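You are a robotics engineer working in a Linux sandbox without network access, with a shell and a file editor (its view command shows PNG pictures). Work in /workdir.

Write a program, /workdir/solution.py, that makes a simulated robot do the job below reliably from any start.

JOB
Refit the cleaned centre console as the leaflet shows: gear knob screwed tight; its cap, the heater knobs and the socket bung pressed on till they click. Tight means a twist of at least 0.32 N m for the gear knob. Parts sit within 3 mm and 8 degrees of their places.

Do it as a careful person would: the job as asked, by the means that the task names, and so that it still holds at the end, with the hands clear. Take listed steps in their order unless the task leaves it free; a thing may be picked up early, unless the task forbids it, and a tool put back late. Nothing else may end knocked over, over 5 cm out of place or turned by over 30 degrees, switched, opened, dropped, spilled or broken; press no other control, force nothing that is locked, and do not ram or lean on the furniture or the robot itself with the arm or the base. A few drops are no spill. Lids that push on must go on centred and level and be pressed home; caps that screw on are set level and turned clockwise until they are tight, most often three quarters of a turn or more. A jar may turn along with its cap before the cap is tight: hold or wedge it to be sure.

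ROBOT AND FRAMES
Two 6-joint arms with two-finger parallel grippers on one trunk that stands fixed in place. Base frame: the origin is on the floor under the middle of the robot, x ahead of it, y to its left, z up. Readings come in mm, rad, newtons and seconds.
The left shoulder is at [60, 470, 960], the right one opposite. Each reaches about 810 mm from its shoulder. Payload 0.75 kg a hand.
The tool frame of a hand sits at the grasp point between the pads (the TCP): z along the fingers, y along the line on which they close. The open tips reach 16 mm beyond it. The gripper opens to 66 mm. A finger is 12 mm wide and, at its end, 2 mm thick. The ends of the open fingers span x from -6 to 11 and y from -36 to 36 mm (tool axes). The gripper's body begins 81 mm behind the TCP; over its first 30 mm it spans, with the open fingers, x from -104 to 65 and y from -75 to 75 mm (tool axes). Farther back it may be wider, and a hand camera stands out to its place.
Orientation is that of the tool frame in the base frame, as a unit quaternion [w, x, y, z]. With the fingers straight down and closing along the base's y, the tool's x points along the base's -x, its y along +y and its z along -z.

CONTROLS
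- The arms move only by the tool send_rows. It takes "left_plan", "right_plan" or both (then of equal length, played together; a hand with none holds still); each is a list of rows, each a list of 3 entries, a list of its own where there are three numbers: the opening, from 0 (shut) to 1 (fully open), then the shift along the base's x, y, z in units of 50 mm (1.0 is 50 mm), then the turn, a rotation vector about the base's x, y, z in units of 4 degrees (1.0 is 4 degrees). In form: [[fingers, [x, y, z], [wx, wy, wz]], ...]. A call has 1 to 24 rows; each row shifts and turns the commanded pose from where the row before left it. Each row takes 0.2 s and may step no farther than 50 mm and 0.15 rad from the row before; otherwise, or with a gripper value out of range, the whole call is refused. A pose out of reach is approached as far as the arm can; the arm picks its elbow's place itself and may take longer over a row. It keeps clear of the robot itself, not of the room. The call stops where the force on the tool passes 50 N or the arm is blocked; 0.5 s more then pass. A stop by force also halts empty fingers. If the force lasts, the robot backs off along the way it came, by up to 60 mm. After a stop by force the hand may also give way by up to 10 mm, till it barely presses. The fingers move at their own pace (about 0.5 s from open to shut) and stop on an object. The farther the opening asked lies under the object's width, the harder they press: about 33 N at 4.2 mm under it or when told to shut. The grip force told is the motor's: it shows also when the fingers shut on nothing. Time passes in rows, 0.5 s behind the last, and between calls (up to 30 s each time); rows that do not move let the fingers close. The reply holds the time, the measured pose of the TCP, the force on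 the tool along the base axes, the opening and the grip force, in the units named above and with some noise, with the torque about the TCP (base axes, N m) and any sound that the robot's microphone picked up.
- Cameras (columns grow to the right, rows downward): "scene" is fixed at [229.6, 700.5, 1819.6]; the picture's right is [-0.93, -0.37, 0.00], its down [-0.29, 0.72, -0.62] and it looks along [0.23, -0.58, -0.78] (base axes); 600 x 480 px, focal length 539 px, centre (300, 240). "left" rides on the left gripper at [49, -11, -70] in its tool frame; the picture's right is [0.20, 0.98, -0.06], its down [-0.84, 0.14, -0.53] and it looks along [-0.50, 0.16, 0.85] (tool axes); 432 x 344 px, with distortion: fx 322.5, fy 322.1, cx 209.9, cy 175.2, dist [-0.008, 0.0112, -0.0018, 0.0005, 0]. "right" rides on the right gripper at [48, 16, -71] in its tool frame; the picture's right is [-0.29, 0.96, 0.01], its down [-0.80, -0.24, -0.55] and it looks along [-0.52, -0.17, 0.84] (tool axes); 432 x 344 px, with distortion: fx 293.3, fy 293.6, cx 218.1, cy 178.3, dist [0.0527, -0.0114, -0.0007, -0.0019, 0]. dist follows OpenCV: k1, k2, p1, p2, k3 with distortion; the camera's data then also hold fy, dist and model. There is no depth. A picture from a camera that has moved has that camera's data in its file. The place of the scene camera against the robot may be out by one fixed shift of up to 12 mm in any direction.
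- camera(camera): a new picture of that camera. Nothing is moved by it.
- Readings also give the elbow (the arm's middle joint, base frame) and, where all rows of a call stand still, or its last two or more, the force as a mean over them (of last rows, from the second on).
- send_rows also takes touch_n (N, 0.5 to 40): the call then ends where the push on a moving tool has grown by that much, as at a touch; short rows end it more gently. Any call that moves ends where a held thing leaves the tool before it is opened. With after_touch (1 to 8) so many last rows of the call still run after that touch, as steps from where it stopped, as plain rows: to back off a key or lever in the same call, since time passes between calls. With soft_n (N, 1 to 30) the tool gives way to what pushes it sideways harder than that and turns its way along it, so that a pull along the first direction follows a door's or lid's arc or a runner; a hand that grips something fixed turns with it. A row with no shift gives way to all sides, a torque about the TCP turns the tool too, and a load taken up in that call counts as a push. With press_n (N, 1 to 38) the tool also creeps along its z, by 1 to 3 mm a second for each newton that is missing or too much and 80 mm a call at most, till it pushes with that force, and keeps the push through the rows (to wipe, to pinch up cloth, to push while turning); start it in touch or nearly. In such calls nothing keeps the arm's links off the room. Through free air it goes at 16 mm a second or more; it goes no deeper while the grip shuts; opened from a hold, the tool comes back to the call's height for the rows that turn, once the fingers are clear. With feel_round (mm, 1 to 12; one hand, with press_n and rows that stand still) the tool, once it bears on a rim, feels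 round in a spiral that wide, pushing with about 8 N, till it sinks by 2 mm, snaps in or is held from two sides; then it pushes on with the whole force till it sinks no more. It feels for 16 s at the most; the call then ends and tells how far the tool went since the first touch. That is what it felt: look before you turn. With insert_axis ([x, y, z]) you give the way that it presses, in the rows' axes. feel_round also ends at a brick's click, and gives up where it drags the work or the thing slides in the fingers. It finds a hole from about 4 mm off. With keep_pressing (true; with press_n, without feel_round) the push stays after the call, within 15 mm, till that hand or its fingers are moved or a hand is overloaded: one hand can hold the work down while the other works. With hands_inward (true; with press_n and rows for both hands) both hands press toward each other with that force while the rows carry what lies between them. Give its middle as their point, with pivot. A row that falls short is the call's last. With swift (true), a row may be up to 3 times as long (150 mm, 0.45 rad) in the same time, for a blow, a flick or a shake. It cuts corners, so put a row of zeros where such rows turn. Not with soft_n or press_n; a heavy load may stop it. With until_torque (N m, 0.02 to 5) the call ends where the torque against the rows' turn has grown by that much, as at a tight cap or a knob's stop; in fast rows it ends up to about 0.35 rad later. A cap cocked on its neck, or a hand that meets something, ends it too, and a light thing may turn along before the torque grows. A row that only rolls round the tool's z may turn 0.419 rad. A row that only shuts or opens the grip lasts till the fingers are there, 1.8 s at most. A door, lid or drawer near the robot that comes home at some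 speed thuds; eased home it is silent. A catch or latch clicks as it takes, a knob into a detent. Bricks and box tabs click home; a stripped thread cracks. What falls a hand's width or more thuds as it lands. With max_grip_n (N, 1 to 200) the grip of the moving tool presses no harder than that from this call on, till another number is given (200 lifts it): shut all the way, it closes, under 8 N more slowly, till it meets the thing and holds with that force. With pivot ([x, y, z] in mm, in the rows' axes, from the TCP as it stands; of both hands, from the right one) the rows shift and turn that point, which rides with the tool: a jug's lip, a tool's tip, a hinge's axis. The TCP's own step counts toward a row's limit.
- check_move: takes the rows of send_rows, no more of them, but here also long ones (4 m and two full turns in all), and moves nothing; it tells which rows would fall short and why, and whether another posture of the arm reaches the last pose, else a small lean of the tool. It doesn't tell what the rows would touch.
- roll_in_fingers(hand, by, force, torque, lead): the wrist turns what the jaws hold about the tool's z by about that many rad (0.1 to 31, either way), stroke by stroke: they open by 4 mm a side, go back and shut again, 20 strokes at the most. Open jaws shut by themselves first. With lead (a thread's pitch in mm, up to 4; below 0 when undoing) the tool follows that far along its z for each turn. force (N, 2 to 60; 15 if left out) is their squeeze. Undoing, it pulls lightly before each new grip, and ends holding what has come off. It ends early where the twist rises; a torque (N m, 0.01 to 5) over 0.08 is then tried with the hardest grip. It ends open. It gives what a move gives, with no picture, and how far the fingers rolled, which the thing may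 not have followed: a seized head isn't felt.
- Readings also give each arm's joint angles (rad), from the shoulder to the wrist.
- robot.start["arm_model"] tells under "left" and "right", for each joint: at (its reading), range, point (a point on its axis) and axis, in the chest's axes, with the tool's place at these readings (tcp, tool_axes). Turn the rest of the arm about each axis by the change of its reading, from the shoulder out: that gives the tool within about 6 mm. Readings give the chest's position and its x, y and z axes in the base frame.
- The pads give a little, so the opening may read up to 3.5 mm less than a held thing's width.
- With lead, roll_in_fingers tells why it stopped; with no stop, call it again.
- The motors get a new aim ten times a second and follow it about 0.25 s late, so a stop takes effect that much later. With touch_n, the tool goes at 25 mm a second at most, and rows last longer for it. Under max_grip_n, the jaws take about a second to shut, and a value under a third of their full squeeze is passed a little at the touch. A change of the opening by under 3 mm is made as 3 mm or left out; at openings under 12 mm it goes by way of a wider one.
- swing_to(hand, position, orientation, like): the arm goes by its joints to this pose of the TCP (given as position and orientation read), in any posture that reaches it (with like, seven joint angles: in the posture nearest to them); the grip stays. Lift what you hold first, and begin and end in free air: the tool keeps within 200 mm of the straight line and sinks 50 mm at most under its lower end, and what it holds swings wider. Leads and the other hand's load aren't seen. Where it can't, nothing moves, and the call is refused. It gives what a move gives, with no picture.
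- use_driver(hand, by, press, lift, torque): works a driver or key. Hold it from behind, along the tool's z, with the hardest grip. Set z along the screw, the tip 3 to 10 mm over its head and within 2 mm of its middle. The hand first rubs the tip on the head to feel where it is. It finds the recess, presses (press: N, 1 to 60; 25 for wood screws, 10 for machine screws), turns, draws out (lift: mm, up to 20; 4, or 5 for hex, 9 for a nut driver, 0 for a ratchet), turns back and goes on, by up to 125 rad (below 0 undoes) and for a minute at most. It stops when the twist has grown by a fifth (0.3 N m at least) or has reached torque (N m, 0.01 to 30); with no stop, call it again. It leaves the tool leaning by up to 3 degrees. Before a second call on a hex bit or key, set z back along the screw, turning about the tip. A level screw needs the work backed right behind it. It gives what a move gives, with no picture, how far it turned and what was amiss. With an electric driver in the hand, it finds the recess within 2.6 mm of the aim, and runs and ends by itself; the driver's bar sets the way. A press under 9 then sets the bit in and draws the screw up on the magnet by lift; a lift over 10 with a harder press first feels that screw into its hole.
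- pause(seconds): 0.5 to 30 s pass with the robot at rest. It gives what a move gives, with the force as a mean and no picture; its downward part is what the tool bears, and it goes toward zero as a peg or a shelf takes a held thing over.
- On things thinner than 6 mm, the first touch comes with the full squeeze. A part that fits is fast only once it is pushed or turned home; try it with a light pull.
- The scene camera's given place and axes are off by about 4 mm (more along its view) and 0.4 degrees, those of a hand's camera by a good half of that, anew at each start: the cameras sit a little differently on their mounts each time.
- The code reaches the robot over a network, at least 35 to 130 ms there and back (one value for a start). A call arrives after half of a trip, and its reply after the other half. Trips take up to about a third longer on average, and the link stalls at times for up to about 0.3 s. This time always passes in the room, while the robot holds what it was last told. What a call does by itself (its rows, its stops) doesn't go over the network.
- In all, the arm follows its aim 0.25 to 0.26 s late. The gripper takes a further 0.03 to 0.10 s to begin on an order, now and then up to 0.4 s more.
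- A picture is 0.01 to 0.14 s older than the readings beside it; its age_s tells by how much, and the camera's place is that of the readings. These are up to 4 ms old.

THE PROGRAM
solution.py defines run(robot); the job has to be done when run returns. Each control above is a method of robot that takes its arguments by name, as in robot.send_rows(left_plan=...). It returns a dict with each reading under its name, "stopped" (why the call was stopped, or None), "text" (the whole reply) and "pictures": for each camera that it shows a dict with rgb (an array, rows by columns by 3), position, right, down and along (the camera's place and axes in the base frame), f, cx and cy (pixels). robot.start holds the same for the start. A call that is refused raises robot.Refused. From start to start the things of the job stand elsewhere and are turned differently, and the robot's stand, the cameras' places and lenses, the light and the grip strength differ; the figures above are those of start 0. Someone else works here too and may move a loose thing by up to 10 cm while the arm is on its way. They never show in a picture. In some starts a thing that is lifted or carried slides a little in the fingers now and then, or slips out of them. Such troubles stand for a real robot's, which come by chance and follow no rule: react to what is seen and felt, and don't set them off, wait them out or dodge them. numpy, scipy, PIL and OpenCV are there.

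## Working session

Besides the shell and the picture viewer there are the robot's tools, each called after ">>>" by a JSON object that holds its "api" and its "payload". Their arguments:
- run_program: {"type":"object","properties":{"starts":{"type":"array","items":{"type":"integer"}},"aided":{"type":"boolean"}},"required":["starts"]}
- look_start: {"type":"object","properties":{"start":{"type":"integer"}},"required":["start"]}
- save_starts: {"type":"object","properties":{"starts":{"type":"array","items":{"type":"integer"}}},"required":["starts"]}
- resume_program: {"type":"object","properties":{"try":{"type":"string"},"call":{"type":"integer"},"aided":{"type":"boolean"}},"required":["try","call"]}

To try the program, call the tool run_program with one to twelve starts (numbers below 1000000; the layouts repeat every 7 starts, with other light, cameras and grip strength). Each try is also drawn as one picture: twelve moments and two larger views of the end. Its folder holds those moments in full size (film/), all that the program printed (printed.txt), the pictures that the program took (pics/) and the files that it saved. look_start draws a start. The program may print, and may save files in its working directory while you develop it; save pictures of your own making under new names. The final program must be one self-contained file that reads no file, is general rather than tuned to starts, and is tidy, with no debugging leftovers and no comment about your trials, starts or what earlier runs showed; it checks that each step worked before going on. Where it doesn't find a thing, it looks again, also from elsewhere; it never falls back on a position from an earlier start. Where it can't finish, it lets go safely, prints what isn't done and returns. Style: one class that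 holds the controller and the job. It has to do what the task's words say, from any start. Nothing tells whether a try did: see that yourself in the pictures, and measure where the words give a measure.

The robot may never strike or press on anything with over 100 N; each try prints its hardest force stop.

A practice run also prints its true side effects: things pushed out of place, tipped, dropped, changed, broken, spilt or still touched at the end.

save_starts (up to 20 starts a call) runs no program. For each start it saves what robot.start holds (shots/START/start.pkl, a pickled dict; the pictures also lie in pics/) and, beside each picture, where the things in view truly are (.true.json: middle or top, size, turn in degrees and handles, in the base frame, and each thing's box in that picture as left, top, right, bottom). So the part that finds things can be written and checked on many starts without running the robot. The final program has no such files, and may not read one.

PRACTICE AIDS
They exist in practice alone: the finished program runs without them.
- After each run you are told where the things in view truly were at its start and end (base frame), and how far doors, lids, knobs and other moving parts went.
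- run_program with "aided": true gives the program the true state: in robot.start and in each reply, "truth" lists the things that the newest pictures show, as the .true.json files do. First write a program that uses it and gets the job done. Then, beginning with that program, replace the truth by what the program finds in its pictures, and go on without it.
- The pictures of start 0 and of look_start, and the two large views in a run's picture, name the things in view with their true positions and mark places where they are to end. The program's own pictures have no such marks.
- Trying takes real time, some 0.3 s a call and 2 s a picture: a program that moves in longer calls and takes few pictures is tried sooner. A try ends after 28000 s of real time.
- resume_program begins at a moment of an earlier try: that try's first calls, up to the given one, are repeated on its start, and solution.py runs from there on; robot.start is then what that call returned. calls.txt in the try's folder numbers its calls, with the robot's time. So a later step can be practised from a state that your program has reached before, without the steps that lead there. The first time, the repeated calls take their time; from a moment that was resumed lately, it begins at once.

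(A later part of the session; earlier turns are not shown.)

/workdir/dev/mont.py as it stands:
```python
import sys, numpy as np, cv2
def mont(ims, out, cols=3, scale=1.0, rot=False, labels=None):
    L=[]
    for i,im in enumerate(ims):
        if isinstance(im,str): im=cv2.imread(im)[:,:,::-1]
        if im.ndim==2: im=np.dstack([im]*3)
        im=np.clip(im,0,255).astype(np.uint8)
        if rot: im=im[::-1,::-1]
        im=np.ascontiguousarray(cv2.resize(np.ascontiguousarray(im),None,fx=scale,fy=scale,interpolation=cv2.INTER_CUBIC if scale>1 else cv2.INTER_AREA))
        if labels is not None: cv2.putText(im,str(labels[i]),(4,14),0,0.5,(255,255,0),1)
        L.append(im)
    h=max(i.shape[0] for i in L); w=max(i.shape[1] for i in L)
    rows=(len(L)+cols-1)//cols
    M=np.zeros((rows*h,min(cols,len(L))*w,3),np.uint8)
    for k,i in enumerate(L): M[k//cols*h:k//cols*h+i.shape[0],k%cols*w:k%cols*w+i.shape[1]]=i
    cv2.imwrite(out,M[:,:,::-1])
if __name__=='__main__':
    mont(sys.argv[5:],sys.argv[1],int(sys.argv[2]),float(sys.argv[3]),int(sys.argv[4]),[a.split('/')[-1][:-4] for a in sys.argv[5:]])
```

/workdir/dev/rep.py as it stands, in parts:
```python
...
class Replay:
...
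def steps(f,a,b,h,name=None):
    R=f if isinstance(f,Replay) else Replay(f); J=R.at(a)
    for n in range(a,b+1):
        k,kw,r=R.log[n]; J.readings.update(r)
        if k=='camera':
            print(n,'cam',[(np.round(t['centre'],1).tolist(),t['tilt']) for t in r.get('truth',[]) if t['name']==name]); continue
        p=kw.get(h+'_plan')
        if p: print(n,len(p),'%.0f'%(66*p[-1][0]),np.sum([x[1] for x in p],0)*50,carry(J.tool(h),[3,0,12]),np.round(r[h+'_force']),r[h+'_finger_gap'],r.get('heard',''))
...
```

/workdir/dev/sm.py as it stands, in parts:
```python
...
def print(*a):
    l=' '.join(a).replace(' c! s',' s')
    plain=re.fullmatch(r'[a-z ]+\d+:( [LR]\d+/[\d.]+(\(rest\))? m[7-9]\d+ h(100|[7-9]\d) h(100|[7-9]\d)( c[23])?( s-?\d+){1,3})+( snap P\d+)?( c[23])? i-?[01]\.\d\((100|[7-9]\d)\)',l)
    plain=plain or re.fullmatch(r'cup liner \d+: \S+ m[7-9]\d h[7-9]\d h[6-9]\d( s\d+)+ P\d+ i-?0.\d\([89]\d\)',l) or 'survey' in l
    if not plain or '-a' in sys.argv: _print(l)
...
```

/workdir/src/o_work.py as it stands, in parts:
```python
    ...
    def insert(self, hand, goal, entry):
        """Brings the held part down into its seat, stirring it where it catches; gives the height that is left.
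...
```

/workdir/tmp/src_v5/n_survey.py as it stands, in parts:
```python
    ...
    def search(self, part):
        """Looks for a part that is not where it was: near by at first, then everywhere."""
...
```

View /workdir/tmp/m.png

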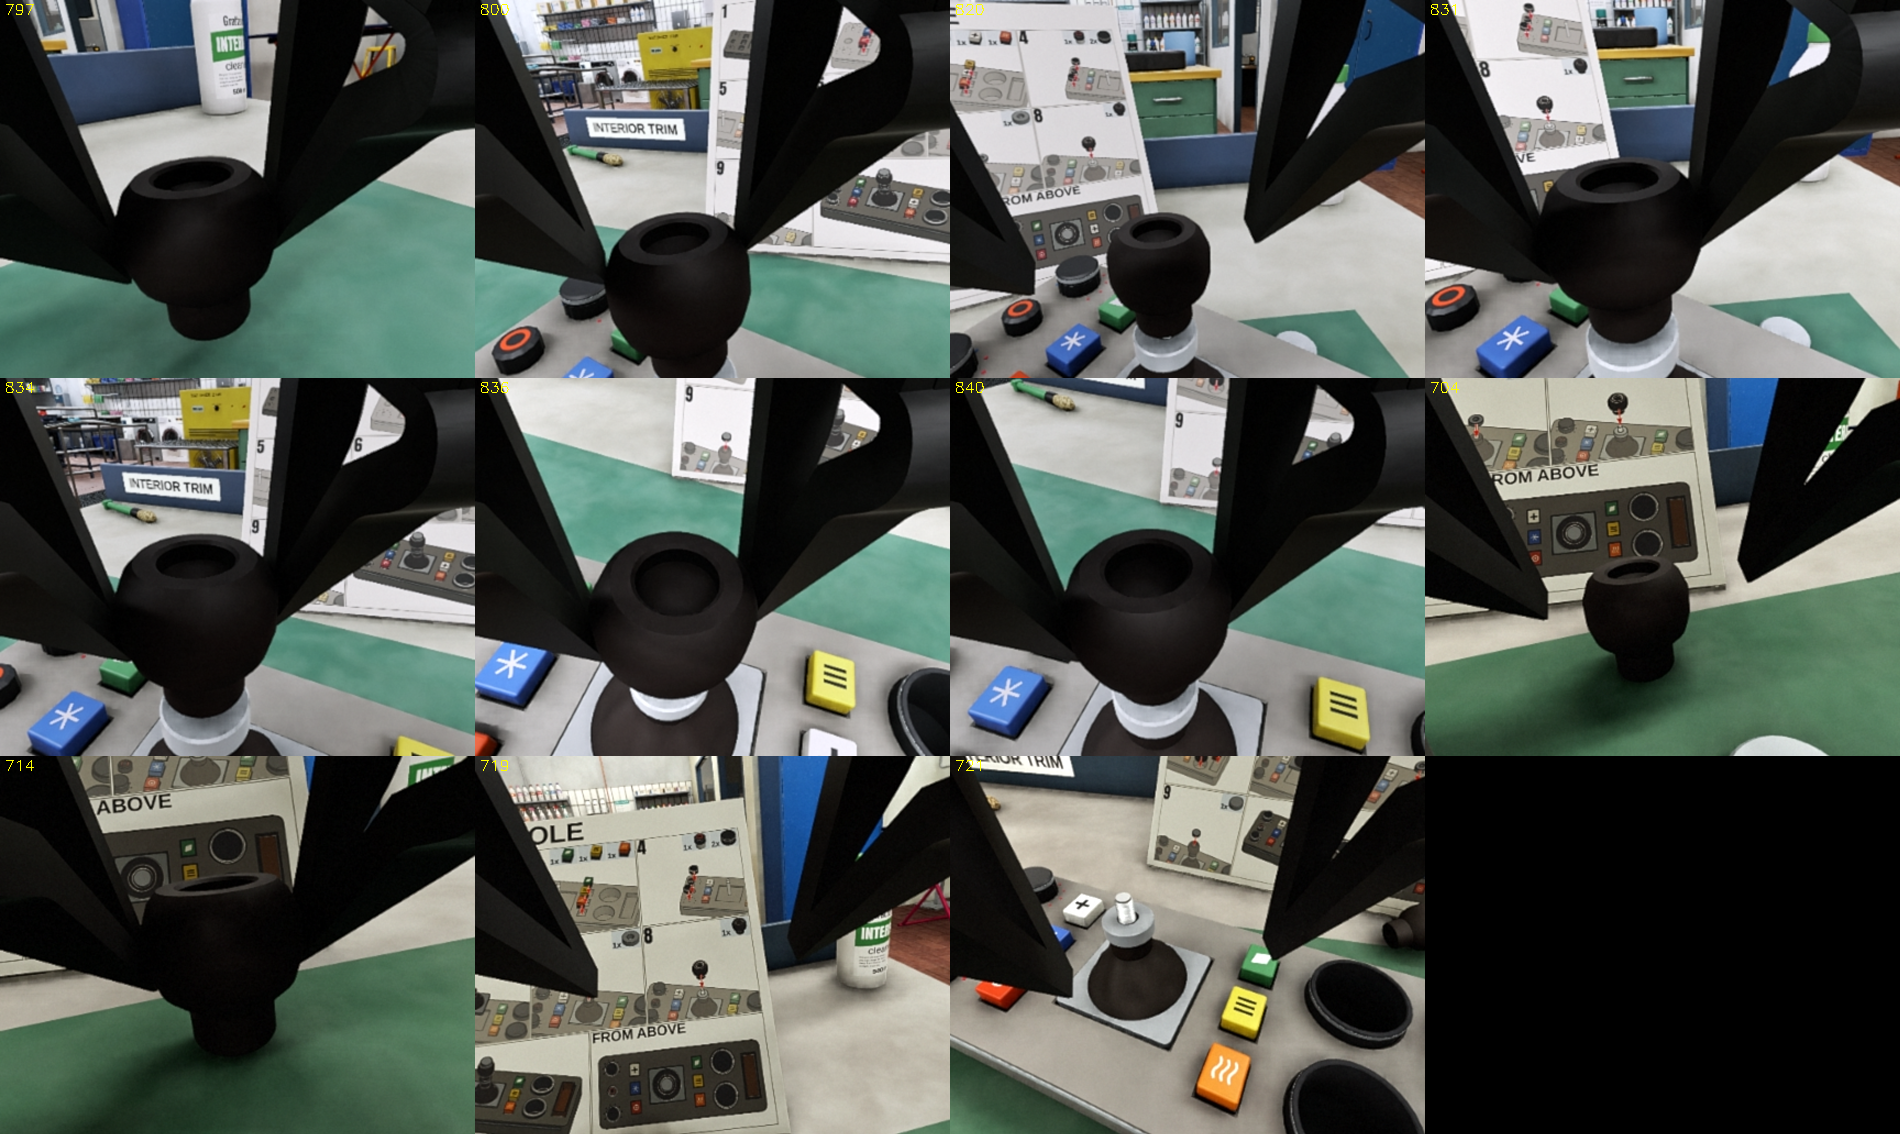

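```bash
cd /workdir && cat > tmp/t.py <<'E'
import sys,re; sys.path.insert(0,'dev')
from rep import *
R=Replay('031_start40'); steps(R,829,834,'right','centre console'); steps(R,820,820,'right','centre console')
# slides seen between the lift and the hover, by kind
for f in sorted(glob.glob('runs/02[7-9]*/trace.txt')+glob.glob('runs/031*/trace.txt')):
    prev=''
    for l in open(f):
        w=l.split()
        if w[0]=='PART': name=' '.join(w[1:-3])
        if w[0]=='hold' and prev=='hold':
            v=np.array(l.split('[')[1].split(']')[0].split(),float); t=re.search(r'TRUE-est \[(.*?)\] tilt (\d+)',l)
            if abs(v).max()>3 or w[2]!='True': print(f[5:-10],name,w[1],w[2],v,t and t[0])
        prev=w[0]
E
python tmp/t.py
```

```text
829 3 0 [0. 0. 0.] [ 668.02 -291.7   875.32] [-6. -2.  1.] 41.1 
830 3 0 [ 0.23  1.43 38.58] [ 661.73 -294.41  875.97] [-13.  -3. -17.] 41.1 
831 cam [([642.0, -319.0, 806.0], 0)]
832 16 0 [-164.28  311.93    6.35] [504.26   5.47 888.71] [-20. -22. -14.] 40.7 
833 2 0 [ 3.34  2.77 12.96] [508.81   8.29 892.04] [-14. -16. -16.] 40.7 
834 cam [([514.0, -19.0, 818.0], 4)]
820 cam [([648.0, -316.0, 805.0], 0)]
027_start16 yellow switch 303 True [-0.3 -0.  -3.1  0.1  0.3  0.1] TRUE-est [-1.8  1.1 -0.7] tilt 1
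027_start18 heater knob 562 True [ 1.8  0.  -1.3  0.7  4.   0. ] TRUE-est [1.1 0.6 1.6] tilt 2
027_start21 green switch 302 True [ 0.3 -0.1 -3.8 -0.1  1.3 -0. ] TRUE-est [ 0.  -0.4  0.2] tilt 1
028_start23 white switch 92 True [ 1.5  0.1 -4.4 -0.   2.9 -0.1] TRUE-est [ 0.5  0.2 -0.1] tilt 3
028_start24 white switch 311 True [-0.2 -0.1 -3.2 -0.  -1.4  0.2] TRUE-est [-1.3  0.1 -0.3] tilt 2
028_start24 collar 886 True [-0.9  0.  -2.  -0.1 -4.9  0. ] TRUE-est [-2.2 -0.1  1.1] tilt 4
028_start25 socket bung 365 True [-1.6  0.1  1.1  0.1  3.9 -0. ] None
028_start26 collar 746 True [ 0.3  0.1 -3.4  0.1 -0.  -0. ] TRUE-est [-0.4 -1.  -0.8] tilt 0
029_start34 orange switch 364 True [-0.1 -0.  -5.4 -0.1  1.4 -0. ] TRUE-est [-0.6 -0.  -1.4] tilt 2
029_start35 white switch 216 True [ 0.1  0.  -3.8 -0.  -0.2 -0.1] TRUE-est [ 1.4  2.1 -1.1] tilt 1
031_start40 blue switch 140 True [-1.7 -0.8  3.5 -0.6  8.7  0.2] TRUE-est [ 1.6  0.9 -4.5] tilt 1
031_start40 gear knob 800 False [-0.  0.  0.  0. -0.  0.] TRUE-est [  0.5   0.  -20.3] tilt 2
031_start40 gear knob 834 True [-0.3 -0.1 -0.1  0.7 -4.8 -0. ] TRUE-est [-4.   0.3  0.5] tilt 4
031_start46 white switch 345 True [ 0.6 -0.  -5.9  0.1 -1.   0.1] TRUE-est [-0.3 -0.5  0.9] tilt 1
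031_start50 collar 618 True [ 0.  -0.1 -0.3 -0.2  3.5 -0. ] TRUE-est [ 1.3 -0.  -0.8] tilt 0
```

```bash
cd /workdir; ls; wc -l src/*; cat src/k_control.py
```

```text
dev
pics
runs
shots
solution.py
src
start0
tmp
  117 src/a_math.py
  158 src/b_shapes.py
  258 src/c_vision.py
  142 src/d_things.py
  139 src/e_arm.py
  234 src/k_control.py
  171 src/l_look.py
   82 src/m_plan.py
  216 src/n_survey.py
  326 src/o_work.py
 1843 total
# ---------------------------------------------------------------- the controller and the job

class ConsoleFitter:
    """Drives both arms and refits the console."""

    def __init__(self, robot):
        self.robot = robot
        self.readings = dict(robot.start)
        self.first_estimate = np.array([0.0] * 30 + [0, 0, 0, 0, 1])
        self.estimate, self.doubt = self.first_estimate.copy(), np.diag(FIRST_DOUBT ** 2)
        self.sightings = []
        self.slide = 0.0
        self.sounds = ""
        self.parts = []
        self.fixtures = []
        self.screens = []
        self.ground = np.empty((0, 3))
        self.arms = {}
        for hand in SHOULDERS:
            mount = inverse(self.read_pose(hand)) @ make_view(robot.start["pictures"][hand]).stated
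            command = arm_pose(hand, self.angles(hand) - joint_give(self.angles(hand), ARM_WEIGHTS))
            self.arms[hand] = Record(command=command, heading=np.zeros(6), gap=FULL_GAP, mount=mount, greys=[],
                                     part=None, hold=None, grip=None, origin=None, parked=False)

    # ------------------------------------------------------------ what is known

    @property
    def scale(self):
        return self.estimate[34]

    @property
    def table(self):
        return self.estimate[32] - CONSOLE_HEIGHT * self.scale

    @property
    def clicked(self):
        return self.sounds.rfind("snap") > self.sounds.rfind("pop")

    def bench(self, margin=0):
        return block(np.eye(4), (2000, 2000), self.table + margin)

    def on_console(self, x=0.0, y=0.0, z=0.0):
        return console_pose(self.estimate) @ shift(x * self.scale, y * self.scale, z * self.scale)

    def read_pose(self, hand):
        pose = shift(*self.readings[hand + "_position"])
        pose[:3, :3] = Rotation.from_quat(np.roll(self.readings[hand + "_orientation"], -1)).as_matrix()
        return pose

    def angles(self, hand):
        return arm_angles(hand, self.read_pose(hand))

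    def gap(self, hand):
        return self.readings[hand + "_finger_gap"]

    def push(self, hand):
        return self.readings[hand + "_force"][2]

    def tool(self, hand, angles=None):
        """The tool's true pose, now or at these read angles."""
        return true_pose(hand, self.angles(hand) if angles is None else angles, self.estimate[ARM_ERRORS[hand]])

    def angles_for(self, hand, pose):
        """The angles that are read when the tool truly is at this pose."""
        errors = self.estimate[ARM_ERRORS[hand]]
        return arm_angles(hand, shift(*-errors[6:]) @ pose) - errors[:6]

    def mount(self, hand):
        return as_pose(self.estimate[MOUNT_ERRORS[hand]]) @ self.arms[hand].mount

    def reaches(self, hand, pose):
        angles = self.angles_for(hand, pose)
        return bool(np.all((angles > LOWEST_ANGLES) & (angles < HIGHEST_ANGLES - 0.05)))

    def skin(self, part, pose=None):
        return carry(part.pose if pose is None else pose, part.kind.skin * self.scale)

    def obstacles(self, ignored=None):
        """Blocks for everything that stands on the table."""
        lever = self.on_console(LEVER_X, 0, LEVER_TOP)
        blocks = self.fixtures + [block(self.on_console(), CONSOLE_HALF * self.scale, self.estimate[32], 12),
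                                  block(lever, (6, 6), lever[2, 3], 6)]
        for y in (-SPINDLE_Y, SPINDLE_Y):
            spindle = self.on_console(HEATER_X, y, SPINDLE_TOP)
            blocks.append(block(spindle, (4, 4), spindle[2, 3], 4))
        for part in self.parts:
            if not (part is ignored or part.lost or any(part is arm.part for arm in self.arms.values())):
                half = part.kind.half * self.scale
                blocks.append(block(part.pose, half, self.skin(part)[:, 2].max(), half[0] * part.kind.round))
        return blocks

    def room(self, pose, balls, blocks):
        """The least distance of balls that ride on the tool from the blocks."""
        return (block_distances(blocks, carry(pose, balls[:, :3])) - balls[:, 3]).min()

    # ------------------------------------------------------------ moving

    def send(self, hand, commands, **options):
        """Takes the commanded pose through these poses; tells whether all rows ran."""
        arm, rows = self.arms[hand], []
        for command in commands:
            rows += rows_between(arm.command, command, arm.gap / FULL_GAP)
            arm.command = command
        arm.parked = False
        for first in range(0, len(rows), 24):
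            reply = self.robot.send_rows(**{hand + "_plan": rows[first:first + 24]}, **options)
            self.readings.update(reply)
            self.sounds += reply.get("heard", "")
            if reply["stopped"]:
                arm.command = self.read_pose(hand)
                return False
        return True

    def follow(self, hand, path, learn=0.7, press=0.0, **options):
        """Goes through joint angles, leading each joint by its sag and its friction; what is missed is made up next time."""
        arm, commands = self.arms[hand], []
        start = last = self.angles(hand)
        for angles in path:
            moves = np.abs(angles - last) > 0.0006
            arm.heading = np.where(moves, np.sign(angles - last), arm.heading)
            last = np.where(moves, angles, last)
            commands.append(arm_pose(hand, angles - joint_give(angles, ARM_WEIGHTS - press * UP) + JOINT_PLAY * arm.heading))
        done = self.send(hand, commands, **options)
        if done:
            reached = self.read_pose(hand)
            meant = arm_pose(hand, self.angles(hand) + learn * (path[-1] - self.angles(hand)) * (last != start))
            missed = as_step(inverse(meant) @ reached)
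            arm.command = arm.command @ as_pose(missed / max(1, norm(missed[:3]) / 8, norm(missed[3:]) / 0.04))
        return done

    def glide(self, hand, goal, pace=10.0, **options):
        """Goes straight to a pose, by so many mm a row."""
        start = self.tool(hand)
        step = as_step(inverse(start) @ goal)
        count = int(max(norm(step[:3]), 200 * norm(step[3:])) / pace) + 1
        return self.follow(hand, [self.angles_for(hand, blend(start, goal, (n + 1) / count)) for n in range(count)], **options)

    def miss(self, hand, goal, way, point=(0, 0, 12)):
        """How far a point that rides on the tool still has to go along a way, and how far it is to the side."""
        offset = carry(self.tool(hand), point) - carry(goal, point)
        return -offset @ way, offset - (offset @ way) * way

    def swung(self, hand, way, aside):
        """The commanded pose moved across a way by the wrist alone, whose joints stick least."""
        x, y, _ = np.linalg.solve(np.column_stack([self.tool(hand)[:3, :2], way]), aside) / HAND
        return self.arms[hand].command @ shift(z=-HAND) @ as_pose([0, 0, 0, -y, x, 0]) @ shift(z=HAND)

    def nudge(self, hand, way, length, aside=(0, 0, 0)):
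        return self.send(hand, [shift(*way * length) @ self.swung(hand, way, aside)])

    def stir(self, hand, radius):
        """Takes the fingertips once round a small level circle."""
        commands = [self.swung(hand, -UP, point) for point in circle(0, 0, 0, radius, 8)[:, :3]]
        return self.send(hand, commands + [self.arms[hand].command])

    def creep(self, hand, goal, way, point=(0, 0, 12), within=0.8):
        """Goes the last millimetres to a pose in small, corrected steps; tells whether it got there."""
        spare = self.miss(hand, goal, way, point)[0] + 9
        for _ in range(12):
            ahead, aside = self.miss(hand, goal, way, point)
            if spare < 0 or ahead < 1.2 and norm(aside) < within or ahead < -2.5:
                break
            length = np.clip(0.6 * ahead, 1.5, 6) if ahead > 1.2 else 0
            spare -= length
            if not self.nudge(hand, way, length, -0.6 * aside * (norm(aside) > 0.4)):
                return False
        return self.miss(hand, goal, way, point)[0] < 3

    def lean_on(self, hand, rest, force):
        """Presses down with about this force, from a commanded pose at which the tool just touches."""
        return self.send(hand, [arm_pose(hand, arm_angles(hand, rest) + joint_give(self.angles(hand), (0, 0, force)))] * 2)

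    def ease(self, hand):
        """Takes the push off, but not so far that the hand would pull."""
        for _ in range(4):
            if self.push(hand) > 7:
                self.lean_on(hand, self.arms[hand].command, 0.9 * (5 - self.push(hand)))

    def unload(self, hand):
        """Takes the push off till the tool begins to rise."""
        self.ease(hand)
        start = self.tool(hand)[2, 3]
        for _ in range(8):
            if self.tool(hand)[2, 3] > start + 0.4 or not self.nudge(hand, UP, 2):
                break

    def raised(self, hand, pose, height):
        """The pose lifted to a height, and drawn towards the shoulder as far as the arm's reach needs."""
        pose = shift(z=max(height - pose[2, 3], 0)) @ pose
        inward = shift(*3 * unit((SHOULDERS[hand] - pose[:3, 3])[:2]))
        for _ in range(80):
            if self.angles_for(hand, pose)[2] > LOWEST_ANGLES[2] - 0.03:
                break
            pose = inward @ pose
        return pose

    def travel(self, hand, goal):
        """Goes to a pose by the lowest way that keeps well clear of everything."""
        for other, arm in self.arms.items():
            if other != hand and not arm.parked:
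                self.park(other)
        return self.hop(hand, goal)

    def hop(self, hand, goal):
        arm, start = self.arms[hand], self.tool(hand)
        balls = gripper_balls(max(arm.gap, self.gap(hand)))
        if arm.part:
            balls = np.vstack([balls, np.pad(self.skin(arm.part, arm.hold), ((0, 0), (0, 1)))])
        blocks = self.obstacles() + [self.bench()]
        ends = [(pose[:3, 3], self.room(pose, balls, blocks) - 4) for pose in (start, goal)]
        for height in min(start[2, 3], goal[2, 3]) + np.arange(0, 226, 25):
            stops = [self.angles_for(hand, pose) for pose in
                     (start, self.raised(hand, start, height), self.raised(hand, goal, height), goal)]
            path = []
            for first, second in zip(stops, stops[1:]):
                step = as_step(inverse(self.tool(hand, first)) @ self.tool(hand, second))
                count = int(max(norm(step[:3]) / 28, norm(step[3:]) / 0.1) + 1.5)
                path += [first + (second - first) * np.sin(np.pi / 2 * (n + 1) / count) ** 2 for n in range(count)]
            if all(self.room(pose, balls, blocks) > min(25, *(room + 0.15 * norm(pose[:3, 3] - end) for end, room in ends))
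                   for pose in (self.tool(hand, angles) for angles in path)):
                break
        return self.follow(hand, path, learn=0.5)

    def park(self, hand):
        """Takes an arm out of the other's way and out of the scene camera's view."""
        point = SHOULDERS[hand] * [1, 1.2, 1] + [250, 0, 70]
        self.hop(hand, leaning_tool(point, 0, 0))
        self.arms[hand].parked = True

    def set_gap(self, hand, gap, **options):
        arm = self.arms[hand]
        arm.gap = float(np.clip(gap, 0, FULL_GAP))
        self.send(hand, [arm.command] * 3, **options)
```

```bash
cd /workdir; cat src/l_look.py src/m_plan.py
```

```text
    # ------------------------------------------------------------ looking

    def look(self, hand):
        """A picture from a hand's camera, placed in the room, with the fingers masked."""
        view = make_view(self.robot.camera(camera=hand)["pictures"][hand])
        view.hand, view.angles, view.gap = hand, arm_angles(hand, view.stated @ inverse(self.arms[hand].mount)), self.gap(hand)
        view.pose = self.tool(hand, view.angles) @ self.mount(hand)
        if self.arms[hand].part:
            self.arms[hand].part.pose = self.tool(hand) @ self.arms[hand].hold
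        elif sum(s.hand == hand and s.angles is None for s in self.sightings) < 6:
            self.sight_fingers(view)
        for hull in finger_hulls(view.gap):
            blot(view, view.free, carry(inverse(self.mount(hand)), hull), 4)
        return view

    def hidden(self, view, parts):
        """The view's mask less these parts."""
        free = view.free.copy()
        for part in parts:
            if not part.lost:
                blot(view, free, carry(inverse(view.pose), self.skin(part)), 4)
        return free

    def learn(self, view, sighting):
        """Takes a sighting into the estimate; while there are few, all are gone through anew."""
        self.sightings.append(sighting)
        if sum(s.hand == view.hand for s in self.sightings) > 12:
            self.estimate, self.doubt = updated(self.estimate, self.doubt, sighting, self.estimate)
        else:
            for _ in range(2):
                about, self.estimate, self.doubt = self.estimate, self.first_estimate, np.diag(FIRST_DOUBT ** 2)
                for earlier in self.sightings:
                    self.estimate, self.doubt = updated(self.estimate, self.doubt, earlier, about)
        view.pose = self.tool(view.hand, view.angles) @ self.mount(view.hand)
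        for part in self.parts:
            if part.fitted:
                part.pose = self.on_console(*part.seat)

    def sight_fingers(self, view):
        """Measures where the camera sits from the outline of the fingers."""
        outline, expected = rigid(finger_outline(view.gap)), inverse(self.mount(view.hand))
        poses = [shift(*depth * unit(expected[:3, 3])) @ expected for depth in range(-12, 13, 4)]
        fit = max((best_fit(view, outline, [pose], spread(3, 3, 3, 0.3, 0.3, 0.3), 36) for pose in poses), key=lambda fit: fit.support)
        if fit.support > 0.6:
            noise = np.linalg.inv(fit.info + np.linalg.inv(spread(9, 9, 9, 1, 1, 1))) + spread(0.15, 0.15, 0.3, 0.1, 0.1, 0.1)
            self.learn(view, Record(hand=view.hand, angles=None, mount=self.arms[view.hand].mount, pose=fit.pose,
                                    noise=noise, slide=0))

    def console_edges(self, view):
        """The edges of the console and of the parts fitted so far that should show in a view."""
        expected = inverse(view.pose) @ self.on_console()
        eye = inverse(expected)[:3, 3]
        edges = scaled(console_outline, self.scale)(eye)
        pixels = project(view, carry(expected, edges[:, :3]))
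        rows = [edges[usable(view, pixels, self.hidden(view, self.parts)) | ~usable(view, pixels)]]
        for part in self.parts:
            if part.fitted:
                foot = np.array(part.seat) * self.scale
                rows.append(part_outline(part.kind, self.scale, True)(eye - foot) * ([1] * 7 + [0.3]) + np.pad(foot, (0, 5)))
        return np.vstack(rows)

    def sight_console(self, view):
        """Measures the console in a hand's picture, which calibrates that arm; tells whether it was seen."""
        expected = inverse(view.pose) @ self.on_console()
        sighting = Record(hand=view.hand, angles=view.angles, mount=self.arms[view.hand].mount, pose=expected,
                          scale=self.scale, slide=self.slide + 0.05)
        from_tool = adjoint(inverse(self.mount(view.hand) @ expected))
        flex = from_tool @ spread(0.3, 0.3, 0.3, 0.12, 0.12, 0.12) @ from_tool.T
        jacobian = linearised(sighting, self.estimate)[1]
        doubt = jacobian @ (self.doubt + SLIDING * self.slide ** 2) @ jacobian.T + flex
        outline, free = rigid(self.console_edges(view)), self.hidden(view, [part for part in self.parts if not part.fitted])
        loose = 9 * doubt + spread(3, 3, 3, 1, 1, 1)
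        slides = [expected @ shift(x, y) for x, y in itertools.product((0, -3, 3), repeat=2)]
        fit = max((fit_edges(view, outline, pose, loose, expected=expected, free=free) for pose in slides), key=lambda f: f.count)
        pushed = spread(9, 9, 0, 0, 0, 3)
        for share in (1.5, 0.6, 0.2):
            if fit.support < 0.7:
                poses = [expected] + scatter(expected if share > 1 else fit.pose, share * (doubt + pushed), 100)
                fit = max(fit, best_fit(view, outline, poses, loose + pushed, 70, 8, free), key=lambda f: f.count)
        if fit.support < 0.55 or fit.count < 50:
            return False
        sighting.pose, sighting.noise = fit.pose, np.linalg.inv(fit.info + np.linalg.inv(100 * loose)) + flex
        miss = as_step(inverse(expected) @ fit.pose)
        if miss @ np.linalg.solve(doubt + sighting.noise, miss) > 25:
            sighting.slide += 5.0
        self.slide = 0.0
        self.learn(view, sighting)
        top = project(view, carry(fit.pose, RIM_EDGES[:, :3] * [0.98, 0.93, 0] * self.scale))
        self.arms[view.hand].greys += sample(view.soft, top[usable(view, top, free)][::4]).tolist()
        return True

    def glance(self, hand, point, distance, turn):
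        """A look from elsewhere, after which the hand comes back."""
        start = self.tool(hand)
        view = self.look_at(hand, point, distance, turn=turn)
        self.travel(hand, self.raised(hand, start, start[2, 3] + 13))
        self.glide(hand, start)
        return view

    def watch_console(self, view):
        """Measures the console in a picture or, failing that, from farther off."""
        if self.sight_console(view):
            return
        for x, distance, turn in ((0, 220, 0), (0, 280, 0), (100, 280, 25), (-100, 280, -25)):
            if self.sight_console(self.glance(view.hand, self.on_console(x)[:3, 3], distance, turn)):
                view.pose = self.tool(view.hand, view.angles) @ self.mount(view.hand)
                return
            self.slide += 10
        raise RuntimeError("the console could no longer be seen")

    def grey(self, hand):
        """The console's colour as a hand's camera shows it."""
        return np.median(self.arms[hand].greys, axis=0)

    def colour(self, view, kind, pose):
        """The colour of a part's top (pose: in the camera's frame), with the console's grey as one."""
        pixels = project(view, carry(pose, kind.face * self.scale))
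        shown = usable(view, pixels)
        return np.median(sample(view.rgb, pixels[shown | ~shown.any()]), axis=0) / self.grey(view.hand)

    def looks_like(self, part, colour):
        """Whether a colour suits a part."""
        if part.kind is not SWITCH:
            return {DARK: colour.mean() < 0.95, LIGHT: colour.mean() > 0.8}.get(part.kind.shade, True)
        if part.colour is None:
            return colour.max() > 0.7
        known = np.array([other.colour for other in self.parts if other.kind is SWITCH and other.colour is not None])
        return colour.max() > 0.7 and abs(tint(colour) - tint(part.colour)) < abs(tint(colour) - tint(known)).min() + 0.2

    def overlap(self, thing, other):
        return norm(thing.pose[:2, 3] - other.pose[:2, 3]) < 0.8 * self.scale * (thing.kind.half.min() + other.kind.half.min())

    def clashes(self, part, pose):
        """Whether another loose part is known to stand there."""
        return any(self.overlap(Record(kind=part.kind, pose=pose), other)
                   for other in self.parts if other is not part and not other.lost and not other.fitted)

    def measure(self, view, part, doubt, radius):
        """Fits a part near where it is thought to be; tells whether it is there."""
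        outline, doubt = part_outline(part.kind, self.scale), doubt_of(part.kind, doubt)
        fit = max((best_fit(view, outline, [inverse(view.pose) @ part.pose @ turn], doubt, radius, 3) for turn in part.kind.lookalikes),
                  key=lambda fit: fit.support)
        if fit.support < 0.5 or fit.seen < 0.35 or self.clashes(part, view.pose @ fit.pose):
            return False
        if not self.looks_like(part, self.colour(view, part.kind, fit.pose)):
            return False
        part.pose = view.pose @ fit.pose
        return True

    def holds(self, hand):
        return abs(self.gap(hand) - self.arms[hand].grip.held) < 8

    def check_hold(self, hand):
        """Measures how the part sits in the fingers; gives the picture, or nothing if the part is gone."""
        arm, view = self.arms[hand], self.look(hand)
        kind, expected = arm.part.kind, inverse(self.mount(hand)) @ arm.hold
        pads = inverse(arm.hold) @ inverse(arm.grip.pose) @ arm.grip.contact
        outline, turn = part_outline(kind, self.scale), adjoint(pads)
        fit = fit_edges(view, outline, expected, doubt_of(kind, turn @ spread(0.5, 0.4, 0.6, 0.5, 0.8, 0.6) @ turn.T))
        for pivot, twist in ((0, 0), (0, -8), (0, 8), (-15, 0), (15, 0), (-30, 0), (30, 0)):
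            pose = expected @ pads @ turn_y(pivot * DEG) @ turn_z(twist * DEG) @ inverse(pads)
            slid = best_fit(view, outline, [pose], doubt_of(kind, turn @ spread(3, 0.6, 5, 1, 8, 2) @ turn.T), 30)
            fit = slid if slid.support > fit.support + 0.1 else fit
            if fit.support > 0.65:
                break
        if fit.support < 0.35 or not self.holds(hand):
            return None
        arm.hold = self.mount(hand) @ fit.pose
        arm.part.pose = self.tool(hand) @ arm.hold
        return view


    # ------------------------------------------------------------ choosing grips

    def grip(self, kind, heading, lean, short=0):
        """A way to hold a part: where the fingers bear on it and the tool's pose, in the part's frame, and their gaps."""
        width = kind.widths[round(heading / (90 * DEG) + 1) % len(kind.widths)] * self.scale
        held, loose, firm = (width - 16, width - 30, width + 4) if kind.hollow else (width - 1, width + 13, 0)
        rise = kind.bite if kind.hollow else 5 * np.sin(lean) + kind.bite * np.cos(lean)
        contact = turn_z(heading) @ shift(-short, 0, kind.tips * self.scale + rise)
        return Record(contact=contact, pose=contact @ leaning_tool((0, 0, 0), 0, lean) @ shift(-3, 0, kind.bite - 16),
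                      held=held, loose=loose, firm=firm, heading=heading, lean=lean)

    def strain(self, hand, poses, balls, blocks, slack=0.0):
        """How awkward some poses of the tool are; infinite if one is out of reach or in something's way."""
        angles = []
        for pose in poses:
            angles.append(self.angles_for(hand, pose))
            if np.any(angles[-1] < LOWEST_ANGLES - slack) or np.any(angles[-1] > HIGHEST_ANGLES):
                return np.inf
        room = min(self.room(pose, balls, blocks) for pose in poses)
        if room < 0:
            return np.inf
        _, shoulder, elbow, twist, pitch, roll = min(angles, key=lambda a: a[2])
        return (6 * np.exp(-room / 3) + 30 * np.exp((shoulder - HIGHEST_ANGLES[1]) / 0.015)
                + 2 * np.exp((LOWEST_ANGLES[2] - elbow) / 0.12) + 3 * np.exp(-pitch / 0.25) + 0.2 * twist ** 2 + 0.1 * roll ** 2)

    def feasible(self, hand, pose):
        """Whether a hand that holds a part can go to a pose."""
        balls, blocks = gripper_balls(self.gap(hand)), self.obstacles() + [self.bench()]
        return self.strain(hand, [shift(z=3) @ pose], balls, blocks, slack=0.14) < np.inf

    def plan(self, part, start, end, entry=0.0, limit=np.inf):
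        """The easiest way, cheaper than a limit, for one hand to bring a part from one pose to another; a round part may be turned."""
        kind, blocks = part.kind, self.obstacles(part) + [self.bench()]
        headings = np.array(kind.flats or range(0, 360, 15)) * DEG
        spanned = [self.grip(kind, heading, 0).loose < FULL_GAP for heading in headings]
        barred = np.where((kind.round | np.eye(len(headings), dtype=bool)) & spanned, 0, np.inf)
        best, height = Record(cost=limit, hand=None), entry and entry + kind.mouth * self.scale
        for (lean, short), hand in itertools.product(STRETCHES, self.arms):
            toll = 4 * lean ** 2 + 0.2 * short ** 2 + (entry > 0) * (12 * lean ** 4 * (kind.fit == "click") + 3 * short)
            distance = max(norm((pose[:3, 3] - SHOULDERS[hand])[:2]) for pose in (start, end))
            if toll > best.cost or distance > UPPER_ARM + FOREARM + 220 * np.sin(lean) + 20:
                continue
            radial = 0 if kind.flats else bearing(hand, start[:3, 3]) - yaw_of(start)
            grips = [self.grip(kind, radial + heading, lean, short) for heading in headings]
            taking, leaving = np.zeros((2, len(grips)))
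            for n, grip in enumerate(grips):
                balls, first, last = gripper_balls(grip.loose), start @ grip.pose, end @ grip.pose
                taking[n] = self.strain(hand, [shift(z=4) @ first, first @ shift(z=-15), first @ shift(z=-30)], balls, blocks)
                leaving[n] = self.strain(hand, [shift(z=4) @ last, shift(z=height + 12) @ last, last @ shift(z=-30)], balls, blocks)
            costs = toll + taking[:, None] + leaving + barred
            take, leave = np.unravel_index(costs.argmin(), costs.shape)
            if costs.min() < best.cost:
                best = Record(cost=costs.min(), hand=hand, grip=grips[take], entry=entry, height=height,
                              end=end @ turn_z(grips[leave].heading - grips[take].heading))
        return best

    def resting_spots(self, part):
        """Free spots of the bench, well apart, that are nearest to both hands."""
        spots = grid((450, 0, self.table), (250, 300), 10)
        spots = spots[block_distances(self.obstacles(part), spots + UP) > norm(part.kind.half) * self.scale + 20]
        spots = spots[depth_inside(self.ground, spots) > norm(part.kind.half) * self.scale + 10]
        chosen = []
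        for spot in sorted(spots, key=lambda spot: max(norm(spot - shoulder) for shoulder in SHOULDERS.values())):
            if all(norm(spot - other) > 35 for other in chosen):
                chosen.append(spot)
        return chosen[:6]

    def route(self, part):
        """A part's next move: to its seat, or to a spot where it can be taken anew, mostly by the other hand."""
        seat = self.on_console(*part.seat[:2], THREAD_START if part.kind.fit == "screw" else part.seat[2])
        entry = part.kind.entry * self.scale
        best = self.plan(part, part.pose, seat, entry)
        limit = best.cost - 2.5
        turns = [0] if part.kind.round else range(-60, 61, 20)
        for spot, turn in itertools.product(self.resting_spots(part) if limit > 1 else [], turns):
            rest = shift(*spot) @ turn_z(yaw_of(seat) + turn * DEG)
            second = self.plan(part, rest, seat, entry, limit)
            first = self.plan(part, part.pose, rest, 0, limit - second.cost) if second.hand else second
            if first.hand:
                best, limit = first, first.cost + second.cost
        return best
```

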